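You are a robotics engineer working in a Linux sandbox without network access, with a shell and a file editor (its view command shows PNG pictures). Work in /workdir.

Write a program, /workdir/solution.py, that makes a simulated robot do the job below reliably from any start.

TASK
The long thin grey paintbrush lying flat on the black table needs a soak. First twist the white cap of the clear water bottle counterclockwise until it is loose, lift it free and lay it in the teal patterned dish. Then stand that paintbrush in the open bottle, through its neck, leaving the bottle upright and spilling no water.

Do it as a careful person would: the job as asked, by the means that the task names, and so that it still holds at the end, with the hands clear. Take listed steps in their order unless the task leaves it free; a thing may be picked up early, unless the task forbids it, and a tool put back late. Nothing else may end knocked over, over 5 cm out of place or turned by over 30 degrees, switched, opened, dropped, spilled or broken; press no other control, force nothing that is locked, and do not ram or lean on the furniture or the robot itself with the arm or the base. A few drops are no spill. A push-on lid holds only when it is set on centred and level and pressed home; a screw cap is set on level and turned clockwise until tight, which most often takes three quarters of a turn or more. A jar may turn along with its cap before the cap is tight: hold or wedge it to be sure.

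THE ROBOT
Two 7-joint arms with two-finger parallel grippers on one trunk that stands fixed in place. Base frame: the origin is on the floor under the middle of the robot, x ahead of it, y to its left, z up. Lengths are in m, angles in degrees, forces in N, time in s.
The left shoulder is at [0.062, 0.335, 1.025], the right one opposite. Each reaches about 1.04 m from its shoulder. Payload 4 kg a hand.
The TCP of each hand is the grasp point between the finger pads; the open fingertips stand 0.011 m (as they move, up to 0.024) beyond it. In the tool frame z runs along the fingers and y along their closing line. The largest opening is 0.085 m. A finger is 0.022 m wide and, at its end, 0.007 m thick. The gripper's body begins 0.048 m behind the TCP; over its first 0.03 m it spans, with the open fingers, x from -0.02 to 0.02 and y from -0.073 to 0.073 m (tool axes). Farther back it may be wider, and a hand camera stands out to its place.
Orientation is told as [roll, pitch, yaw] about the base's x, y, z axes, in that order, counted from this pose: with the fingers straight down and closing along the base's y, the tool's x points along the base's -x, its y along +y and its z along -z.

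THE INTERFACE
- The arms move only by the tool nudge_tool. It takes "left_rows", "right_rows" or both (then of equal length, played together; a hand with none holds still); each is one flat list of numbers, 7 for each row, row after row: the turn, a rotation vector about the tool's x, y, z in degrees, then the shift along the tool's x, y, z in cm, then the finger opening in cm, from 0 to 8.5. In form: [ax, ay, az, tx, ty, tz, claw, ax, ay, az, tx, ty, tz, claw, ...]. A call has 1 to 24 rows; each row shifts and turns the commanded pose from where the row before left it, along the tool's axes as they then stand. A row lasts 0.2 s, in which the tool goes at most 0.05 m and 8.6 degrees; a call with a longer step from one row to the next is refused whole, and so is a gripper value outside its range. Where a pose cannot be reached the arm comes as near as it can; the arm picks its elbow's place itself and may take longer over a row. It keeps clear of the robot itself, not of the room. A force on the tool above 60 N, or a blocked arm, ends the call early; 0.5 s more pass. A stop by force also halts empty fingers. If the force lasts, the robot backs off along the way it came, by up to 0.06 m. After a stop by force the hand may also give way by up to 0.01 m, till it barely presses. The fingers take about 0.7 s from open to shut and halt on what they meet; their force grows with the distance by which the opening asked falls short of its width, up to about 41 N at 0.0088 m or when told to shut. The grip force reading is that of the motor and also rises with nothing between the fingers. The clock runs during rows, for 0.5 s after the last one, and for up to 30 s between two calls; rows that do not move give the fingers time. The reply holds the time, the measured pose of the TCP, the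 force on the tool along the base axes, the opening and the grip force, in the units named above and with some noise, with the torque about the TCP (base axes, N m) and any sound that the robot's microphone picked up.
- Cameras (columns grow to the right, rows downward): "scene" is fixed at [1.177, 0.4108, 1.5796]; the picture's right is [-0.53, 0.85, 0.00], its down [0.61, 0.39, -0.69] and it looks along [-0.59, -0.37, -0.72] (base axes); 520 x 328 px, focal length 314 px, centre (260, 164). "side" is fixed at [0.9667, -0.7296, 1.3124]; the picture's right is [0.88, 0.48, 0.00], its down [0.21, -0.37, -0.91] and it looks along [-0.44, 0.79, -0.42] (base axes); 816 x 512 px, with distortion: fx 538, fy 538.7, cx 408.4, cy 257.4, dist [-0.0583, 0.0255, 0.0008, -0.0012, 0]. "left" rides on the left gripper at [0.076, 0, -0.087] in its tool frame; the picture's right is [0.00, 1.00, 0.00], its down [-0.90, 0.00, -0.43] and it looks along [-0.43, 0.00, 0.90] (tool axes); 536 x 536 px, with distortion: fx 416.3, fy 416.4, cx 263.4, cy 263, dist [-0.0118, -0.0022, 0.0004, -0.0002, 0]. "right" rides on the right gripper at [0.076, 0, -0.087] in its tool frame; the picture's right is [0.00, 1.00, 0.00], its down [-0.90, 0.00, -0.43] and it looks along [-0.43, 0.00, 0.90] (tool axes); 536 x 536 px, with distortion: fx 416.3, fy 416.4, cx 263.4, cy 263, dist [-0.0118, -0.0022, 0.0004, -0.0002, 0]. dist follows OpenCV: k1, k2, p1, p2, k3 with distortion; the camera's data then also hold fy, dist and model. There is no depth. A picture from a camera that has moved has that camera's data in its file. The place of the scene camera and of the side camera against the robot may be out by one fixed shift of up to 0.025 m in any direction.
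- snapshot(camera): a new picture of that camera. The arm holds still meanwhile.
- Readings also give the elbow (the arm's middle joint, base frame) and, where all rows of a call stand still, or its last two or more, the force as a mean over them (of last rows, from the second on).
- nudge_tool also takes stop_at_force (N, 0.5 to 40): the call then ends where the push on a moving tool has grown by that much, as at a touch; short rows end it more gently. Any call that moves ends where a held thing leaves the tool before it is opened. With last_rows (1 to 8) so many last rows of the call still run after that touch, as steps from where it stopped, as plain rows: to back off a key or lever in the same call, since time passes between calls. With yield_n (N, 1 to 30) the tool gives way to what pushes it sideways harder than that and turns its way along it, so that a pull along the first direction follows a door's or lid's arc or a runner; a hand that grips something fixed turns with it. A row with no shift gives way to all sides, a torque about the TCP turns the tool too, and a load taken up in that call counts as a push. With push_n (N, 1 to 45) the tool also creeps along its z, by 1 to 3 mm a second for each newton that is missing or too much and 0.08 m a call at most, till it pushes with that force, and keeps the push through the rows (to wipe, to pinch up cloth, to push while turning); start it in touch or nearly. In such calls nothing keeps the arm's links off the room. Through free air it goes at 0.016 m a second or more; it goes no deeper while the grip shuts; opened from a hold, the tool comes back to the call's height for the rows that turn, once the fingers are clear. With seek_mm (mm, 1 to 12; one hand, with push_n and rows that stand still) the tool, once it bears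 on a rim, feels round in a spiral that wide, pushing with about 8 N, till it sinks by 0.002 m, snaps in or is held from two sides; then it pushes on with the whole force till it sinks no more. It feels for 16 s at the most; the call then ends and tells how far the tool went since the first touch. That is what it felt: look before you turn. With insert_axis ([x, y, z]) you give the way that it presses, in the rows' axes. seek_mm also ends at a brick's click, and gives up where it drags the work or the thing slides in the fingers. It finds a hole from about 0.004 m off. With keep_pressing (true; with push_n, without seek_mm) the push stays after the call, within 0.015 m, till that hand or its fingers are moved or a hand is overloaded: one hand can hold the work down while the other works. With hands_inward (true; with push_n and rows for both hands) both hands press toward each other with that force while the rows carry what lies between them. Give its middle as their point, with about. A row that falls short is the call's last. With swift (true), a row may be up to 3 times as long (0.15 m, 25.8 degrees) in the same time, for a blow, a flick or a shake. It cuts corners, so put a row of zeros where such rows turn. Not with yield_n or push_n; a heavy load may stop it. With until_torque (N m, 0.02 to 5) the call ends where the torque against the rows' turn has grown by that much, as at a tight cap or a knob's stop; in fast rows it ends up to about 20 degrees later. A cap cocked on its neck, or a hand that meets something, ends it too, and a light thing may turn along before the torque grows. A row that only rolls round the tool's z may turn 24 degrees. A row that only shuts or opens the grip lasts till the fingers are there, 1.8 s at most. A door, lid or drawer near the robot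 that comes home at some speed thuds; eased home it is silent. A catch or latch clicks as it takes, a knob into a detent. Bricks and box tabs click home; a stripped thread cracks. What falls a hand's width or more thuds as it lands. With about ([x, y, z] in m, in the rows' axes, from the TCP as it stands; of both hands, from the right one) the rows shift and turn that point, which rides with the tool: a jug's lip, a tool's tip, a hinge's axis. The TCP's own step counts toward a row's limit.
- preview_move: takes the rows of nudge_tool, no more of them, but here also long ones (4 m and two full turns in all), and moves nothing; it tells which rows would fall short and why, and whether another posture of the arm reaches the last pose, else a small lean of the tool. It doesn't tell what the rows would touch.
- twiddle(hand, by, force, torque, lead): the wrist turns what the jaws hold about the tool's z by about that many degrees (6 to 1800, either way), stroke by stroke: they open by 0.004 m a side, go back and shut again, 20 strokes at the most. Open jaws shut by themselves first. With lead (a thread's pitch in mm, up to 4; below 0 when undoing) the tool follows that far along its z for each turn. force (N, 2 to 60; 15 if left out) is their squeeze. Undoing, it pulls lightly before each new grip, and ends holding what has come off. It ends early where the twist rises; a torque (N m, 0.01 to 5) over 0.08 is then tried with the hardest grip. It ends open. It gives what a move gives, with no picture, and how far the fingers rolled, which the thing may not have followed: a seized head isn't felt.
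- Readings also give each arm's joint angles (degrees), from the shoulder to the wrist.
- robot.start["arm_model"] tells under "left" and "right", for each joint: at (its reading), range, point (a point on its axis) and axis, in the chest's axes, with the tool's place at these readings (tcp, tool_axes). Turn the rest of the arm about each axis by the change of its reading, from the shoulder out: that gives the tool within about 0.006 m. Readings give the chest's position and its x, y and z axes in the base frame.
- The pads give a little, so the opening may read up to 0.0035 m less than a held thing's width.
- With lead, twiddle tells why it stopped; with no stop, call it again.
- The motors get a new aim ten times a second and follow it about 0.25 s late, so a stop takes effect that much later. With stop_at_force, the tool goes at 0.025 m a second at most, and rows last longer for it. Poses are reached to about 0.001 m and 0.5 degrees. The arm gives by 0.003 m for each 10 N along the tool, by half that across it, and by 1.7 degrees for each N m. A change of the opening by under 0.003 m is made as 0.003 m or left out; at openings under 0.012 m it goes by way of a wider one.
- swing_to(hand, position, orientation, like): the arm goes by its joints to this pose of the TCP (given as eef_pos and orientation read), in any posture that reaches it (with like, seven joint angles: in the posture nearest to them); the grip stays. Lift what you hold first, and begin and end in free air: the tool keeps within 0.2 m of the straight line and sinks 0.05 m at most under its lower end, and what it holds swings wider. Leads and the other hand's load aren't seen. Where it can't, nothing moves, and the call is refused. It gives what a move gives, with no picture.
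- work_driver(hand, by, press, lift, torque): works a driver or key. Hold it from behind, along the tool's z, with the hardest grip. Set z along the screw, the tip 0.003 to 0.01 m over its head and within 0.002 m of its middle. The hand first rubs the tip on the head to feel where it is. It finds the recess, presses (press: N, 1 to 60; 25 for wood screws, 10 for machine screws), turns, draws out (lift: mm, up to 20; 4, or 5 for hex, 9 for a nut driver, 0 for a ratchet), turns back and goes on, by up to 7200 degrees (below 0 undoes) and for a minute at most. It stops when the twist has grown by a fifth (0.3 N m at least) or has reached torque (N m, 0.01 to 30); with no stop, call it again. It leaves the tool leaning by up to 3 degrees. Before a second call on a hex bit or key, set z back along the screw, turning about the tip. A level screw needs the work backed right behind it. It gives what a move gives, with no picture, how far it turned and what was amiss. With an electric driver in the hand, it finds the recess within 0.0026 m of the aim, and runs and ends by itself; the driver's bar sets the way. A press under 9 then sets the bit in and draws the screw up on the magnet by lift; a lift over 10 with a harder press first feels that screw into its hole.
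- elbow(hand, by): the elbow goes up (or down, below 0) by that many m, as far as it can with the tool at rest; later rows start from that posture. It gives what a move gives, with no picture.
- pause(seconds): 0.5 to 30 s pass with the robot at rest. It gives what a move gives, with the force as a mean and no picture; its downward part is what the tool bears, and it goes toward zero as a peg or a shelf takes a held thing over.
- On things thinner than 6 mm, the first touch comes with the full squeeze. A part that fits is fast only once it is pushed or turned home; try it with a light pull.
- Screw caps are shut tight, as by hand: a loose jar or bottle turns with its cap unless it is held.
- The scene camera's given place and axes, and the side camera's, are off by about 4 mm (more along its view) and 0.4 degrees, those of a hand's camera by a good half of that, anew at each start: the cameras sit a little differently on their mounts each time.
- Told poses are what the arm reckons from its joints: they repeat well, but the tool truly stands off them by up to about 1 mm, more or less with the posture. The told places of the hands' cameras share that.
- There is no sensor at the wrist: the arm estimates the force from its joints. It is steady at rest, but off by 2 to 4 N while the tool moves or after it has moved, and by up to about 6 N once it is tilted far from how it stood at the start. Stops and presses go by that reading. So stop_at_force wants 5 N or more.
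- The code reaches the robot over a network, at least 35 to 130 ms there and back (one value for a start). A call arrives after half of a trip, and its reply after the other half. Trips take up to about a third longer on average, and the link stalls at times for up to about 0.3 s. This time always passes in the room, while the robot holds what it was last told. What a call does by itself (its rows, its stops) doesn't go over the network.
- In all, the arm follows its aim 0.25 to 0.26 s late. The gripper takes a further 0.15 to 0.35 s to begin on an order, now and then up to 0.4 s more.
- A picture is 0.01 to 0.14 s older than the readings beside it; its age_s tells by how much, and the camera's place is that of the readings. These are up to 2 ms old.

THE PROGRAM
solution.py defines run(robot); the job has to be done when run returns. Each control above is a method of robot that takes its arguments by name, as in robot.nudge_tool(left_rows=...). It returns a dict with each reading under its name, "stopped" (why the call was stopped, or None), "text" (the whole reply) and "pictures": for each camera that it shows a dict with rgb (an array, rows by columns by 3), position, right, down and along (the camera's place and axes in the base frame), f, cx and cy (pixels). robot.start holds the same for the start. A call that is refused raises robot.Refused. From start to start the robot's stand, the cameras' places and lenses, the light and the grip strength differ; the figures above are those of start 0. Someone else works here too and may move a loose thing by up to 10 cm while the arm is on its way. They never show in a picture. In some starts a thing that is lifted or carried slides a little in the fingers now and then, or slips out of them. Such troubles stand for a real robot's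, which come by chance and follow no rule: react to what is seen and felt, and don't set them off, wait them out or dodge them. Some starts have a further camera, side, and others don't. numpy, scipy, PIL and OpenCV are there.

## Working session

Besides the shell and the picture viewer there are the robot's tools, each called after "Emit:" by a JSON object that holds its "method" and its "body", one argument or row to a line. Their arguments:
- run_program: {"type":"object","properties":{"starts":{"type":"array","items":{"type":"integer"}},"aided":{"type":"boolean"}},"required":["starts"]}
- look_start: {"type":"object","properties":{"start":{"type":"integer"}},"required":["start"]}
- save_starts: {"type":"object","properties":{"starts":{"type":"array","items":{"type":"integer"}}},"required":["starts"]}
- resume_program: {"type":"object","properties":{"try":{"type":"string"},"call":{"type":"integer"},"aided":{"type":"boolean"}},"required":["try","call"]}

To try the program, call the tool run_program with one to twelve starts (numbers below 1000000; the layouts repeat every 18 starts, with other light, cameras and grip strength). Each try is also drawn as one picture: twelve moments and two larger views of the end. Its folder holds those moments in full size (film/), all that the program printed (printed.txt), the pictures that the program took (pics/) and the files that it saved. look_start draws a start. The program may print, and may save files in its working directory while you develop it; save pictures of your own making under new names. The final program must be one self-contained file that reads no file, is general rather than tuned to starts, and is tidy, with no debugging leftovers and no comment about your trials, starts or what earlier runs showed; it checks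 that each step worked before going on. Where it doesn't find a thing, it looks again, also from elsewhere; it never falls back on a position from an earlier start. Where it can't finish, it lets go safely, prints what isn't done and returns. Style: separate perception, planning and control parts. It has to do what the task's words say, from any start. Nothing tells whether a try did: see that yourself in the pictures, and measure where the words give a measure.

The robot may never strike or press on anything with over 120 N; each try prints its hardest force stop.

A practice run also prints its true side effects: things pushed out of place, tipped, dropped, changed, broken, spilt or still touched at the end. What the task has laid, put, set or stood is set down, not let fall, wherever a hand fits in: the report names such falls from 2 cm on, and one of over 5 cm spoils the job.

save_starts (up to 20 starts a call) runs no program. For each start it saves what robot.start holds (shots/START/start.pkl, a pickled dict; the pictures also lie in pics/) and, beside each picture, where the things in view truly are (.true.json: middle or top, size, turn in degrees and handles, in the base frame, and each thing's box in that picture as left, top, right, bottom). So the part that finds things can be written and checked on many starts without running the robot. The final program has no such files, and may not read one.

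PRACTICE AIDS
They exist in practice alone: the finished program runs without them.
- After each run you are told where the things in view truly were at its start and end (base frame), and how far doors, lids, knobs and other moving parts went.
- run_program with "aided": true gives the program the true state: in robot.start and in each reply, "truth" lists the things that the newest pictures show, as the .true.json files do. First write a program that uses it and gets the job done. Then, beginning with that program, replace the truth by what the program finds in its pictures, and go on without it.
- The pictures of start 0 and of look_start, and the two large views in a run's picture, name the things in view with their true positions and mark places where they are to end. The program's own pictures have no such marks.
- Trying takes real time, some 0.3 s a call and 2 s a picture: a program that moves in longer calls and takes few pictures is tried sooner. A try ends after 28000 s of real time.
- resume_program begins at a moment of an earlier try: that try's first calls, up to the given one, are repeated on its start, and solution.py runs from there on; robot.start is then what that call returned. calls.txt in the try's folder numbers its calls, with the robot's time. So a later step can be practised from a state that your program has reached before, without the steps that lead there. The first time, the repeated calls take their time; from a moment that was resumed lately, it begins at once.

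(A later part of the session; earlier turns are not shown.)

```bash
cd /workdir; cat dev/src/b_see.py
```

```text
# ----------------------------------------------------------------------------------------------------------------------
# Perception
# ----------------------------------------------------------------------------------------------------------------------

class View:
    """A hand camera's picture, colour balanced, with the means to go between pixels and places."""

    def __init__(self, picture, pose, opening, mount_error=np.zeros(3)):
        self.pose = pose
        self.eye = np.asarray(picture["position"], float) + pose.axes @ mount_error
        self.axes = np.array([picture["right"], picture["down"], picture["along"]], float)
        self.focal = np.array([picture["f"], picture.get("fy", picture["f"])])
        self.centre = np.array([picture["cx"], picture["cy"]])
        self.lens = np.asarray(picture.get("dist", np.zeros(5)), float)
        self.rgb = self._balanced(np.asarray(picture["rgb"], np.float32))
        self.shade = np.log(self.rgb.mean(axis=2) + 12)
        self.pale = self.rgb.min(axis=2)
        self.seen = self._past_fingers(opening)

    @staticmethod
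    def _balanced(rgb):
        top, low = rgb.max(axis=2), rgb.min(axis=2)
        grey = rgb[(top - low < 0.3 * top) & (top > 25) & (top < 240)]
        cast = np.median(grey / grey[:, 1:2], axis=0) if len(grey) > 1000 else np.ones(3)
        balanced = np.where(rgb.min(axis=2, keepdims=True) > 235, rgb, rgb / cast)
        return cv2.GaussianBlur(balanced.astype(np.float32), (0, 0), 0.7)

    def _past_fingers(self, opening):
        mask = np.ones(self.pale.shape, np.float32)
        half = opening / 2
        outline = [(0.012, half - 0.001, fingertip(opening) - 0.003), (0.012, half + 0.011, fingertip(opening) - 0.003),
                   (0.012, half - 0.001, -0.045), (0.02, half + 0.045, -0.03), (0.02, half + 0.045, -0.045)]
        for side in (-1, 1):
            corners = np.array([(sign * x, side * y, z) for x, y, z in outline for sign in (-1, 1)])
            pixels = self.project(self.pose.place + corners @ self.pose.axes.T)
            cv2.fillConvexPoly(mask, cv2.convexHull(pixels.astype(np.int32)), 0)
        mask[-14:] = 0
        return mask

    def project(self, points):
        local = (np.asarray(points) - self.eye) @ self.axes.T
        depth = np.maximum(local[..., 2], 1e-3)
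        x, y = np.clip(local[..., 0] / depth, -2, 2), np.clip(local[..., 1] / depth, -2, 2)
        k1, k2, p1, p2, k3 = self.lens
        r2 = x * x + y * y
        gain = 1 + r2 * (k1 + r2 * (k2 + r2 * k3))
        bent = np.stack([x * gain + 2 * p1 * x * y + p2 * (r2 + 2 * x * x),
                         y * gain + 2 * p2 * x * y + p1 * (r2 + 2 * y * y)], axis=-1)
        return bent * self.focal + self.centre

    def rays(self, pixels):
        pixels = np.asarray(pixels, float)
        flat = ((pixels - self.centre) / self.focal).reshape(-1, 1, 2)
        straight = cv2.undistortPoints(flat, np.eye(3), self.lens).reshape(-1, 2)
        rays = np.column_stack([straight, np.ones(len(straight))]) @ self.axes
        return unit(rays).reshape(pixels.shape[:-1] + (3,))

    def on_plane(self, rays, origin, normal=UP):
        return self.eye + rays * ((origin - self.eye) @ normal / (rays @ normal))[..., None]

    def sample(self, image, points):
        """The image's values where the points appear; zero outside the picture."""
        pixels = self.project(points).astype(np.float32)
        count = pixels.size // 2
        padded = np.resize(pixels.reshape(-1, 2), (-(-count // 512) * 512, 2)).reshape(-1, 512, 2)
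        values = cv2.remap(image, padded, None, cv2.INTER_LINEAR)
        return values.reshape((-1,) + image.shape[2:])[:count].reshape(pixels.shape[:-1] + image.shape[2:])

    def shows(self, points):
        return self.sample(self.seen, points) > 0.99

    def level_grid(self, z, step):
        """Points `step` apart on the level plane at height z, over what the picture covers of it."""
        rows, columns = self.pale.shape
        rays = self.rays([(0, 0), (columns, 0), (0, rows), (columns, rows)])
        rays[:, 2] = np.minimum(rays[:, 2], -0.4)
        corners = self.on_plane(rays, z * UP)
        xs, ys = (np.arange(corners[:, i].min(), corners[:, i].max(), step) for i in (0, 1))
        return np.stack(np.meshgrid(xs, ys, [z], indexing="ij"), axis=-1)[:, :, 0]


def meeting_point(eyes, rays):
    """The point nearest to the given sight lines, and its largest distance from one of them."""
    across = [np.eye(3) - np.outer(ray, ray) for ray in rays]
    point = np.linalg.lstsq(sum(across), sum(m @ eye for m, eye in zip(across, eyes)), rcond=None)[0]
    return point, max(norm(m @ (point - eye)) for m, eye in zip(across, eyes))


def measure_mount_error(views):
    """How far a camera sits from its told place, in the tool frame, by where its own open pads appear."""
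    thickness, first, last = PAD_FACE
    inner, outer, gap = OPEN / 2, OPEN / 2 + thickness, 0.0005
    zs, ys = np.linspace(first + 0.002, last - 0.002, 10), np.linspace(inner + 0.001, outer - 0.001, 4)
    edges = [([(inner, z) for z in zs], (-gap, 0), True), ([(outer, z) for z in zs], (gap, 0), False),
             ([(y, first) for y in ys], (0, -gap), True), ([(y, last) for y in ys], (0, gap), False)]

    def contrast(errors):
        total = 0
        for view, side, (points, outward, darker_outside) in product(views, (-1, 1), edges):
            shades = []
            for way in (-1, 1):
                y, z = (np.array(points) + way * np.array(outward)).T
                local = np.column_stack([np.full(len(y), PAD_HALF_WIDTH), side * y, z]) - errors[:, None]
                shades.append(view.sample(view.shade, view.pose.place + local @ view.pose.axes.T))
            step = shades[0] - shades[1]
            total += np.tanh((step if darker_outside else np.abs(step)) / 0.5).mean(axis=1)
        return total

    best = np.zeros(3)
    for spacing, count in ((0.0007, 10), (0.0002, 4)):
        errors = best + spacing * np.array(list(product(range(-count, count + 1), repeat=3)))
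        best = errors[np.argmax(contrast(errors))]
    return best


def white_blobs(view):
    """Compact white patches: (pixel of the largest circle inside, its radius, the patch's pixels)."""
    white = (view.pale > 0.72 * np.percentile(view.pale, 99.8)) & (view.pale > 0.84 * view.rgb.max(axis=2))
    white = cv2.morphologyEx((white & (view.seen > 0)).astype(np.uint8), cv2.MORPH_OPEN,
                             cv2.getStructuringElement(cv2.MORPH_ELLIPSE, (9, 9)))
    depth = cv2.distanceTransform(white, cv2.DIST_L2, cv2.DIST_MASK_PRECISE)
    count, labels = cv2.connectedComponents(white)
    for label in range(1, count):
        rows, columns = np.nonzero(labels == label)
        inmost = np.argmax(depth[rows, columns])
        radius = float(depth[rows[inmost], columns[inmost]])
        if len(rows) < 2.2 * np.pi * radius ** 2:
            yield np.array([columns[inmost], rows[inmost]], float), radius, np.column_stack([columns, rows])


def spot_caps(view, lowest, highest):
    """Rough places, judged by size, of whatever could be the cap's top between two heights; the roundest first."""
    found = []
    for pixel, radius, pixels in white_blobs(view):
        ray = view.rays(pixel)
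        place = view.eye + ray * CAP_RADIUS * view.focal[0] / (radius * (ray @ view.axes[2]))
        if lowest < place[2] < highest:
            found.append((len(pixels) / radius ** 2, place))
    return [place for _, place in sorted(found, key=lambda item: item[0])]


def rim_rays(view, middle, radius, reach, ridge):
    """Sight lines to the edge of a level white disc, or to the crest of a pale ring, that lies near `middle`."""
    spokes = towards(np.arange(0, 360, 6.0))
    radii = radius + np.arange(-reach, reach, 0.0001)
    points = middle + spokes[:, None] * radii[:, None]

    def pale(offset):
        return np.log(view.sample(view.pale, points + spokes[:, None] * offset) + 20)

    if ridge:
        rise = (pale(-0.0012) - pale(-0.0024), pale(0.0012) - pale(0.0024))
        strength = np.minimum(*rise) + (rise[0] + rise[1]) / 4
    else:
        strength = pale(-0.0006) - pale(0.0006)
    peak = np.argmax(strength, axis=1)
    spoke = np.arange(len(spokes))
    good = (strength[spoke, peak] > 0.08) & (peak > 0) & (peak < len(radii) - 1) & view.shows(points[spoke, peak])
    return unit(points[spoke, peak][good] - view.eye)


def fit_circle(views, guess, radius, ridge=False, known_height=True):
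    """Fit a level circle to the pictures. Gives its middle, its radius and the share of its rim that was seen."""
    middle, size, share = np.array(guess, float), radius, 0.0
    for reach in (0.006, 0.003, 0.0015):
        sights = [(view, rim_rays(view, middle, size, reach, ridge)) for view in views]
        if min(len(rays) for _, rays in sights) < 12:
            return middle, size, 0.0

        def misfit(p):
            centre = np.array([p[0], p[1], guess[2] if known_height else p[2]])
            gaps = [np.linalg.norm(view.on_plane(rays, centre) - centre, axis=1) - p[3] for view, rays in sights]
            return np.concatenate(gaps + [[p[3] - radius, 0.01 * (p[2] - guess[2])]])

        fit = least_squares(misfit, [*middle, size], loss="cauchy", f_scale=0.0004, x_scale=0.001)
        middle, size = fit.x[:3], fit.x[3]
        share = np.sum(np.abs(fit.fun[:-2]) < 0.0007) / (60 * len(views))
    return middle, size, share


def cap_near(view, top, within=0.02):
    """The middle of the cap's top, if the picture shows it near `top` and at that height."""
    for pixel, _, _ in white_blobs(view):
        guess = view.on_plane(view.rays(pixel), top)
        if norm(guess - top) < within:
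            middle, radius, share = fit_circle([view], guess, CAP_RADIUS)
            if share > 0.55 and abs(radius - CAP_RADIUS) < 0.002:
                return middle
    return None


def ring_crest(view, middles):
    """How much paler than both its sides the neck's ring would be, spoke by spoke, about each of the middles."""
    spokes = towards(np.arange(0, 360, 15.0))
    inside, crest, outside = (np.log(view.sample(view.pale, middles[..., None, :] + spokes * (RING_RADIUS + d)) + 20)
                              for d in (-0.0035, 0, 0.0032))
    return crest - np.maximum(inside, outside)


def find_ring(view, near, within):
    """The middle of the open neck's ring, at the height of `near` and at most `within` from it."""
    steps = np.arange(-within, within + 1e-6, 0.0015)
    middles = near + np.array([(x, y, 0) for x in steps for y in steps])
    middles = middles[view.shows(middles)]
    if not len(middles):
        return None
    score = np.clip(ring_crest(view, middles) / 0.2, -0.5, 1).mean(axis=1)
    middle, radius, share = fit_circle([view], middles[np.argmax(score)], RING_RADIUS, ridge=True)
    good = score.max() > 0.3 and share > 0.45 and abs(radius - RING_RADIUS) < 0.0012
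    return middle if good else None


def find_dish(view, table):
    """The teal and white dish: the oblong of its size that covers most of that pattern and least else."""
    red, green, blue = np.moveaxis(view.rgb, 2, 0)
    teal = (red < 0.72 * blue) & (red < 0.8 * green) & (blue > 0.92 * green) & (blue > 70)
    step = 0.001
    grid = view.level_grid(table + 0.008, step)
    seen = view.sample(view.seen, grid)
    weight = cv2.blur(seen, (25, 25)) + 1e-3

    def nearby(image):
        return cv2.blur(view.sample(image.astype(np.float32), grid) * seen, (25, 25)) / weight

    lines = red > 1.15 * cv2.GaussianBlur(red, (0, 0), 0.006 * view.focal[0] / (view.eye[2] - table)) + 8
    pattern = (nearby(teal) > 0.25) & (nearby(lines) > 0.12)
    votes = (np.where(pattern, 1.0, -1.0) * seen)[::3, ::3].astype(np.float32)
    offsets = 3 * step * np.stack(np.mgrid[-40:41, -40:41], axis=-1)
    best = (0.0, None)
    for heading in range(-90, 90, 4):
        along, across = towards(heading), towards(heading + 90)
        oblong = (np.abs(offsets @ along[:2]) < DISH_SIZE[0] / 2) & (np.abs(offsets @ across[:2]) < DISH_SIZE[1] / 2)
        cover = cv2.filter2D(votes, -1, (oblong / oblong.sum()).astype(np.float32), borderType=cv2.BORDER_CONSTANT)
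        if cover.max() > best[0]:
            row, column = np.unravel_index(np.argmax(cover), cover.shape)
            best = (cover.max(), Dish(at_height(grid[3 * row, 3 * column], table + DISH_FLOOR), along))
    return best[1] if best[0] > 0.35 else None


def tan_patches(view, origin, normal):
    """Middles, on a plane, of the bristle-coloured patches that are about as large as the brush's tuft."""
    red, green, blue = np.moveaxis(view.rgb, 2, 0)
    depth, hue = (red - blue) / (red + 1), (green - blue) / np.maximum(red - blue, 1)
    tan = (depth > 0.2) & (depth < 0.58) & (hue > 0.42) & (hue < 0.95) & (red > 70) & (view.seen > 0)
    tan = cv2.morphologyEx(tan.astype(np.uint8), cv2.MORPH_OPEN, np.ones((3, 3), np.uint8))
    _, _, stats, middles = cv2.connectedComponentsWithStats(tan)
    for pixels, middle in zip(stats[1:, cv2.CC_STAT_AREA], middles[1:]):
        place = view.on_plane(view.rays(middle), origin, normal)
        distance = (place - view.eye) @ view.axes[2]
        if distance > 0 and 30e-6 < pixels * (distance / view.focal[0]) ** 2 < 420e-6:
            yield place


def shaft_evidence(view, tuft, ways, normal):
    """For each way from a tuft: how well a ferrule and a dark handle show along it, and the way that they truly run."""
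    stations = 0.022 + 0.02 * np.arange(8)
    lengthwise = stations[:, None] + np.linspace(-0.008, 0.008, 7)
    sideways = np.arange(-22, 23) * 0.0005
    across = np.cross(normal, ways)
    spine = tuft + ways[:, None, None] * lengthwise[..., None]
    points = spine[:, :, :, None] + across[:, None, None, None] * sideways[:, None]
    seen = view.shows(points[:, :, ::3, ::11]).all(axis=(2, 3))
    profile = view.sample(view.shade, points)
    slope = np.abs(np.median(profile[..., 3:] - profile[..., :-3], axis=2))
    one_side, other_side = slope[..., 6:17], slope[..., 25:36]
    edges = np.minimum(one_side.max(axis=2), other_side.max(axis=2))
    colour = view.sample(view.rgb, spine).mean(axis=2)
    grey = np.ptp(colour, axis=2) < 0.3 * colour.max(axis=2) + 6
    tuft_red = view.sample(view.rgb, tuft[None])[0, 0]
    dark = (colour.mean(axis=2) < 0.75 * tuft_red) | (stations < 0.045)
    marks = np.tanh(edges / 0.2) * grey * dark * seen
    shifts = (one_side.argmax(axis=2) + other_side.argmax(axis=2) - 10) * 0.00025
    lean = (marks * shifts) @ stations / (marks @ stations ** 2 + 1e-9)
    return marks.sum(axis=1) / np.maximum(seen.sum(axis=1), 3), unit(ways + across * lean[:, None])


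def find_brush(view, z):
    """The brush, taken as lying level at height z."""
    best = (0.0, None)
    for tuft in tan_patches(view, z * UP, UP):
        score, ways = shaft_evidence(view, tuft, towards(np.arange(0, 360, 1.0)), UP)
        way = ways[np.argmax(score)]
        for _ in range(2):
            score, (way,) = shaft_evidence(view, tuft, way[None], UP)
        if score[0] > best[0]:
            best = (score[0], Brush(tuft, way))
    return best


def brush_in_space(views, brushes):
    """The brush's true line, from how it appears in two pictures taken from either side of it."""
    rays = [unit(brush.tuft - view.eye) for view, brush in zip(views, brushes)]
    tuft, miss = meeting_point([view.eye for view in views], rays)
    along = unit(np.cross(*(np.cross(ray, brush.along) for ray, brush in zip(rays, brushes))))
    return Brush(tuft, along * np.sign(along @ brushes[0].along)) if miss < 0.003 else None


def hanging_tufts(view, grip, expected):
    """Sight lines to what could be the tuft of a brush held at `grip`, each with its likelihood."""
    shaft = unit(grip - expected)
    normal = unit(np.cross(shaft, np.cross(view.eye - expected, shaft)))
    found = []
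    for tuft in tan_patches(view, expected, normal):
        if norm(tuft - expected) < 0.08:
            ways = np.array([turn(normal, a) @ unit(grip - tuft) for a in np.arange(-4, 4.1, 1.0)])
            found.append((shaft_evidence(view, tuft, ways, normal)[0].max(), unit(tuft - view.eye)))
    return [(score, ray) for score, ray in found if score > 0.3]
```

```bash
cd /workdir; cat dev/base.py dev/e4.py dev/mont.py
```

```text
import pickle
import numpy as np, cv2
from scipy.spatial.transform import Rotation as Rot
np.set_printoptions(precision=4,suppress=True,linewidth=200)
DOWN=np.diag([-1.,1.,-1.])
def rpy(r=0,p=0,y=0): return Rot.from_euler('xyz',[r,p,y],degrees=True).as_matrix()@DOWN
def to_rpy(R): return Rot.from_matrix(R@DOWN).as_euler('xyz',degrees=True)
class Arm:
    def __init__(s,m,chest=(0,0,1.025)):
        s.q0=np.array(m['at']); s.ax=np.array(m['axis']); s.ax/=np.linalg.norm(s.ax,axis=1)[:,None]
        s.pt=np.array(m['point'])+chest; s.rng=np.array(m['range']); s.tcp=np.array(m['tcp'])+chest; s.R=np.array(m['tool_axes']).T
    def fk(s,q):
        R=np.eye(3); t=np.zeros(3); A=[];P=[]
        for i in range(7):
            A.append(R@s.ax[i]); P.append(R@s.pt[i]+t)
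            Ri=Rot.from_rotvec(s.ax[i]*np.radians(q[i]-s.q0[i])).as_matrix()
            t=t+R@(s.pt[i]-Ri@s.pt[i]); R=R@Ri
        return R@s.tcp+t,R@s.R,np.array(A),np.array(P)
    def ik(s,p,R,q,it=100,margin=3):
        q=np.array(q,float)
        for _ in range(it):
            pp,RR,A,P=s.fk(q)
            e=np.r_[p-pp,0.3*Rot.from_matrix(R@RR.T).as_rotvec()]
            if np.linalg.norm(e)<1e-4: return q,True
            J=np.vstack([np.cross(A,pp-P).T,0.3*A.T])
            d=np.degrees(J.T@np.linalg.solve(J@J.T+1e-4*np.eye(6),e)); d*=min(1,15/np.abs(d).max())
            q=np.clip(q+d,s.rng[:,0]+margin,s.rng[:,1]-margin)
        return q,False
class Bot:
    def __init__(s,robot): s.r=robot; s.last=robot.start; s.n=0; s.open={h:min(8.5,robot.start[h+'_opening']*100) for h in('left','right')}
    def pose(s,h): return np.array(s.last[h+'_eef_pos']),rpy(*s.last[h+'_orientation'])
    def rows(s,h,p,R,step=0.04,ang=7.5):
        p0,R0=s.pose(h); rv=Rot.from_matrix(R0.T@R).as_rotvec()
        n=int(max(1,np.ceil(np.linalg.norm(p-p0)/step),np.ceil(np.degrees(np.linalg.norm(rv))/ang)))
        out=[]
        for i in range(n):
            Ri=R0@Rot.from_rotvec(rv*i/n).as_matrix()
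            out.append(list(np.degrees(rv)/n)+list(Ri.T@(p-p0)/n*100)+[s.open[h]])
        return out
    def call(s,name,**k):
        r=getattr(s.r,name)(**k); s.last={**s.last,**r}; return r
    def move(s,h,p,R,step=0.04,**k):
        p=np.array(p,float); rows=s.rows(h,p,R,step)
        for i in range(0,len(rows),24):
            r=s.call('nudge_tool',**{h+'_rows':[float(x) for row in rows[i:i+24] for x in row]},**k)
            if r['stopped']: break
        p1,R1=s.pose(h)
        print('move',h,p,'err mm',(p1-p)*1000,'deg %.2f'%np.degrees(Rot.from_matrix(R1.T@R).magnitude()),'q',r[h+'_joint angles'],'F',r[h+'_force'],r['stopped'],list(r.get('pictures',{})),r['clock'])
        return r
    def grip(s,h,cm,n=1):
        s.open[h]=cm; r=s.call('nudge_tool',**{h+'_rows':[0,0,0,0,0,0,cm]*n})
        print('grip',h,cm,r[h+'_opening'],r[h+'_grip_force'],r[h+'_force'],r[h+'_wrist_torque'],r[h+'_eef_pos'],r['stopped'],r['clock']); return r
    def snap(s,c,name):
        r=s.call('snapshot',camera=c); p=r['pictures'][c]
        pickle.dump(dict(pic=p,state={k:v for k,v in s.last.items() if k not in('pictures','arm_model')}),open(f'd_{name}.pkl','wb'))
        return p
def aim(head,tilt):
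    a,t=np.radians([head,tilt])
    z=np.array([np.sin(t)*np.cos(a),np.sin(t)*np.sin(a),-np.cos(t)]); x=np.array([np.cos(t)*np.cos(a),np.cos(t)*np.sin(a),np.sin(t)])
    return np.c_[x,np.cross(z,x),z]
def swing(b,h,p,R,seed):
    A=Arm(b.r.start['arm_model'][h]); q,ok=A.ik(np.array(p,float),R,seed)
    r=b.call('swing_to',hand=h,position=[float(x) for x in p],orientation=[float(x) for x in to_rpy(R)],like=[float(x) for x in q])
    print('swing',h,ok,q.round(),r[h+'_joint angles'],r[h+'_eef_pos'],r['clock'],r['stopped']); return r
class Cam:
    def __init__(s,p):
        s.rgb=p['rgb']; s.c=np.array(p['position']); s.R=np.array([p['right'],p['down'],p['along']])
        s.K=np.array([[p['f'],0,p['cx']],[0,p.get('fy',p['f']),p['cy']],[0,0,1]]); s.d=np.array(p.get('dist',np.zeros(5)),float)
    def proj(s,P):
        P=(np.asarray(P,float).reshape(-1,3)-s.c)@s.R.T
        return cv2.projectPoints(P,np.zeros(3),np.zeros(3),s.K,s.d)[0].reshape(-1,2)
    def rays(s,uv):
        n=cv2.undistortPoints(np.asarray(uv,float).reshape(-1,1,2),s.K,s.d).reshape(-1,2)
        r=np.c_[n,np.ones(len(n))]@s.R; return r/np.linalg.norm(r,axis=1)[:,None]
    def plane(s,uv,z):
        r=s.rays(uv); return s.c+r*((z-s.c[2])/r[:,2])[:,None]
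    def rect(s,o,u,v,w,h):
        g=np.array(o)+np.arange(w)[None,:,None]*np.array(u)+np.arange(h)[:,None,None]*np.array(v)
        m=s.proj(g).reshape(h,w,2).astype(np.float32); return cv2.remap(s.rgb,m[...,0],m[...,1],cv2.INTER_CUBIC)
def ld(f): return Cam(pickle.load(open(f,'rb'))['pic'])
def roll(R,a): return R@Rot.from_euler('z',a,degrees=True).as_matrix()
T={}
def look(b,cam,name):
    b.snap(cam,name)
    for t in b.last['truth']:
        o=T.get(t['name']); 
        if o is not None and t['name'] in('water bottle','bottle cap','grey paintbrush','patterned dish','flowered mug') or t['name'].endswith('letter') and o is not None:
            d=np.linalg.norm(np.array(o['centre'])-t['centre'])
            if d>0.004: print('@',name,b.last['clock'],t['name'],o['centre'],'->',t['centre'],t['yaw'],t['tilt'])
        T[t['name']]=t
def C(n): return np.array(T[n]['centre'])
def camat(p,R): return np.array(p)-R@[0.076,0,-0.087]
def bearing(h,p): return np.degrees(np.arctan2(p[1]-(0.335 if h=='left' else -0.335),p[0]-0.062))
def up(b,cm,n=2,claw=0):
    _,R=b.pose('right'); w=R.T@np.array([0,0,1.])
    return b.call('nudge_tool',right_rows=([0,0,0]+list(w*cm/n)+[claw])*n+[0,0,0,0,0,0,claw]*3)
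import builtins
def print(*a,**k):
    with open('log.txt','a') as f: builtins.print(*a,file=f,**k)
def run(robot):
    b=Bot(robot); Z=np.array([0,0,1.])
    for t in robot.start['truth']: T[t['name']]=t
    swing(b,'left',(0.64,0.28,1.1),aim(0,30),[0,20,0,90,0,40,0]); look(b,'left','01_lsurvey')
    swing(b,'right',(0.66,-0.18,1.2),aim(10,30),[10,20,0,70,0,50,0]); look(b,'right','02_rsurvey')
    def B(): return C('water bottle')*[1,1,0]
    for k in range(3):
        B0=B(); br=bearing('right',B0); Rr=aim(br,35)
        b.move('right',camat(B0+[0,0,1.16]+Rr[:,1]*0.04,Rr),Rr); look(b,'right','03_cap_a')
        b.move('right',camat(B0+[0,0,1.13],Rr),Rr); look(b,'right','04_cap_b')
        if np.linalg.norm(B()-B0)>0.004: continue
        R=aim(bearing('left',B0)-5,88)
        b.move('left',B0+[0,0,0.87]-R[:,2]*0.17,R); look(b,'right','05_cap_c')
        if np.linalg.norm(B()-B0)>0.004: continue
        b.move('left',B0+[0,0,0.82]-R[:,2]*0.08,R); look(b,'right','06_cap_d')
        if np.linalg.norm(B()-B0)>0.004: b.move('left',B0+[0,0,0.87]-R[:,2]*0.2,R); continue
        break
    b.move('left',B0+[0,0,0.82],R,step=0.015); look(b,'right','07_cap_e')
    b.grip('left',0); look(b,'right','08_cap_f'); B0=B()
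    b.open['right']=5.5; h=0.941
    b.move('right',B0+[0,0,1.0],aim(br-50,32))
    for k in range(5):
        r=b.move('right',B0+[0,0,h],aim(br-50,32),step=0.02); fb=r['right_force'][2]
        if k==0: look(b,'right','09_cap_g')
        b.grip('right',0)
        _,R=b.pose('right'); w=R.T@Z
        r=b.call('nudge_tool',right_rows=(list(w*100/16)+list(w*0.11/16)+[0])*16); z0=r['right_eef_pos'][2]; f0=r['right_force'][2]; l0=r['left_eef_pos'][2]; lf=r['left_force'][2]
        if k>=1:
            r=up(b,0.7,3); print('pull',k,'rise %.4f lrise %.4f'%(r['right_eef_pos'][2]-z0,r['left_eef_pos'][2]-l0),'F',fb,f0,r['right_force'][2],'LF',lf,r['left_force'][2],r['right_opening'])
            if r['right_force'][2]-fb>-5:
                r=up(b,0.7,3); print('pull+',k,'rise %.4f lrise %.4f'%(r['right_eef_pos'][2]-z0,r['left_eef_pos'][2]-l0),'F',fb,f0,r['right_force'][2],'LF',lf,r['left_force'][2],r['right_opening'])
                if r['right_force'][2]-fb>-5: break
                up(b,-0.7,3)
            up(b,-0.7,3)
        b.grip('right',5.5); h+=0.0011
        b.move('right',B0+[0,0,h],aim(br,32))
    p,R=b.pose('right'); b.move('right',p+[0,0,0.03],R,step=0.01); look(b,'right','10_lifted')
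    D=C('patterned dish')*[1,1,0]; Rd=aim(bearing('right',D)+10,32)
    b.move('right',(D+B0)/2+[0,0,0.97],Rd); look(b,'right','11_carry')
    for nm,z in(('12_dish',0.88),('13_dish',0.80),('14_dish',0.795)):
        D=C('patterned dish')*[1,1,0]; b.move('right',D+[0,0,z],Rd); look(b,'right',nm); print('   held',b.last['right_opening'],C('bottle cap')-b.pose('right')[0],T['bottle cap']['tilt'])
    b.move('right',D+[0,0,0.765],Rd,step=0.003,stop_at_force=5); b.grip('right',5.5)
    b.open['right']=8.5; b.move('right',D+[0,0,0.95],Rd); look(b,'right','15_placed')
    b.move('right',(D+B0)/2+[0,0,1.03],Rr)
    b.move('right',camat(B0+[0,0,1.11],Rr),Rr); look(b,'right','16_neck_a')
    b.grip('left',8.5); p,R=b.pose('left'); b.move('left',p-R[:,2]*0.13,R,step=0.02); look(b,'right','17_neck_b')
    b.move('right',camat(B0+[0,-0.12,1.2],Rr),Rr); look(b,'right','18_neck_c')
    b.move('left',(0.6,0.1,0.97),aim(-25,60))
    def hd(): a=T['grey paintbrush']['yaw']; return a,np.array([np.cos(np.radians(a)),np.sin(np.radians(a)),0])
    for k in range(3):
        P=C('grey paintbrush'); a,u=hd(); R=aim(a,30)
        b.move('left',camat(P*[1,1,0]-u*0.09+[0,0,1.1],R),R); look(b,'left','19_brush_a')
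        if np.linalg.norm(C('grey paintbrush')-P)>0.004: continue
        b.move('left',camat(P*[1,1,0]-u*0.06+[0,0,0.98],R),R); look(b,'left','20_brush_b')
        if np.linalg.norm(C('grey paintbrush')-P)>0.004: continue
        G=P*[1,1,0]-u*0.088; b.open['left']=3
        b.move('left',G+[0,0,0.80],aim(a,0)); look(b,'left','21_brush_c')
        if np.linalg.norm(C('grey paintbrush')-P)>0.004: b.open['left']=8.5; continue
        break
    b.move('left',G+[0,0,0.7645],aim(a,0),step=0.01); b.move('left',G+[0,0,0.7645],aim(a,0))
    b.grip('left',0); look(b,'left','22_grip')
    def held(): 
        p,R=b.pose('left'); print('   held',b.last['left_opening'],R.T@(C('grey paintbrush')-p),T['grey paintbrush']['tilt'])
    held()
    b.move('left',G+[0,0,0.95],aim(a,0)); look(b,'left','23_lift'); held()
    RI=roll(aim(bearing('left',B())-24,90),180)
    b.move('left',(0.76,0.15,1.02),RI,step=0.02); look(b,'left','24_turn'); held()
    b.move('left',B()+[0,0.12,1.14]-RI[:,2]*0.02,RI,step=0.02);look(b,'left','25_near'); held()
    def view(hd,tilt,dist,z,name):
        R=aim(hd,tilt); al=R@[-0.43,0,0.9]
        b.move('right',camat(B()+[0,0,z]-al*dist,R),R); look(b,'right',name)
    view(55,75,0.2,0.9,'26_ins_a')
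    if b.last['left_opening']<0.003: return
    b.move('left',B()+[0,0,1.14]-RI[:,2]*0.02,RI,step=0.02);look(b,'right','27_ins_b'); held()
    view(45,75,0.2,0.9,'27_ins_b2') if 0 else None; view(-5,75,0.2,0.9,'28_ins_c')
    p,R=b.pose('left'); c=C('grey paintbrush'); u=c-(p+R[:,2]*0.02); u/=np.linalg.norm(u); tip=c+0.1*u
    b.move('left',p+(B()+[0,0,0.935]-tip),RI); look(b,'right','29_ins_d')
    p,R=b.pose('left')
    b.move('left',p-[0,0,0.03],RI,step=0.005,stop_at_force=5); look(b,'right','30_ins_e')
    b.move('left',B()+[0,0,0.941]-RI[:,2]*0.02,RI,step=0.01,stop_at_force=5); look(b,'right','31_ins_f'); look(b,'left','32_ins_g'); held(); print(T['grey paintbrush'])
    b.grip('left',4); p,R=b.pose('left'); b.move('left',p+[0,0,0.05],R); look(b,'right','33_end'); print(T['grey paintbrush'])
    b.move('left',(0.62,0.15,1.05),R); look(b,'right','34_end')
import sys,pickle,cv2,numpy as np,os
def load(f):
    if f.endswith('.pkl'): return pickle.load(open(f,'rb'))['pic']['rgb'][:,:,::-1].copy()
    return cv2.imread(f)
def mont(ims,out,nc=3,names=None):
    h=max(i.shape[0] for i in ims); w=max(i.shape[1] for i in ims); nr=-(-len(ims)//nc)
    m=np.zeros((nr*h,nc*w,3),np.uint8)
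    for k,i in enumerate(ims):
        i=np.ascontiguousarray(i).copy()
        if names: cv2.putText(i,str(names[k]),(3,14),0,0.45,(0,255,255),1)
        m[k//nc*h:k//nc*h+i.shape[0],k%nc*w:k%nc*w+i.shape[1]]=i
    cv2.imwrite(out,m)
if __name__=='__main__':
    fs=sys.argv[3:]; mont([load(f) for f in fs],sys.argv[1],int(sys.argv[2]),[os.path.basename(f) for f in fs])
```

```bash
cd /workdir; python3 dev/mont.py /tmp/m.png 3 runs/006_start0/d_01*.pkl runs/006_start0/d_02*.pkl runs/006_start0/d_03*.pkl runs/006_start0/d_04*.pkl runs/006_start0/d_07*.pkl runs/006_start0/d_09*.pkl runs/006_start0/d_10*.pkl runs/006_start0/d_11*.pkl runs/006_start0/d_12*.pkl; python3 dev/mont.py /tmp/m2.png 3 runs/006_start0/d_1[5-9]*.pkl runs/006_start0/d_2[0-3]*.pkl;  python3 dev/mont.py /tmp/m3.png 3 runs/006_start0/d_2[6-9]*.pkl runs/006_start0/d_3[0-4]*.pkl; ls runs runs/006_start0
```

```text
runs:
002_start0
003_start0
004_start0
005_start0
005_start1
005_start2
005_start3
005_start4
005_start5
006_start0
006_start1
006_start2
006_start3
006_start4
006_start5
006_start6
006_start7

runs/006_start0:
calls.txt
d_01_lsurvey.pkl
d_02_rsurvey.pkl
d_03_cap_a.pkl
d_04_cap_b.pkl
d_05_cap_c.pkl
d_06_cap_d.pkl
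d_07_cap_e.pkl
d_08_cap_f.pkl
d_09_cap_g.pkl
d_10_lifted.pkl
d_11_carry.pkl
d_12_dish.pkl
d_13_dish.pkl
d_14_dish.pkl
d_15_placed.pkl
d_16_neck_a.pkl
d_17_neck_b.pkl
d_18_neck_c.pkl
d_19_brush_a.pkl
d_20_brush_b.pkl
d_21_brush_c.pkl
d_22_grip.pkl
d_23_lift.pkl
d_24_turn.pkl
d_25_near.pkl
d_26_ins_a.pkl
d_27_ins_b.pkl
d_28_ins_c.pkl
d_29_ins_d.pkl
d_30_ins_e.pkl
d_31_ins_f.pkl
d_32_ins_g.pkl
d_33_end.pkl
d_34_end.pkl
film
film.png
log.txt
pics
printed.txt
solution.py
```

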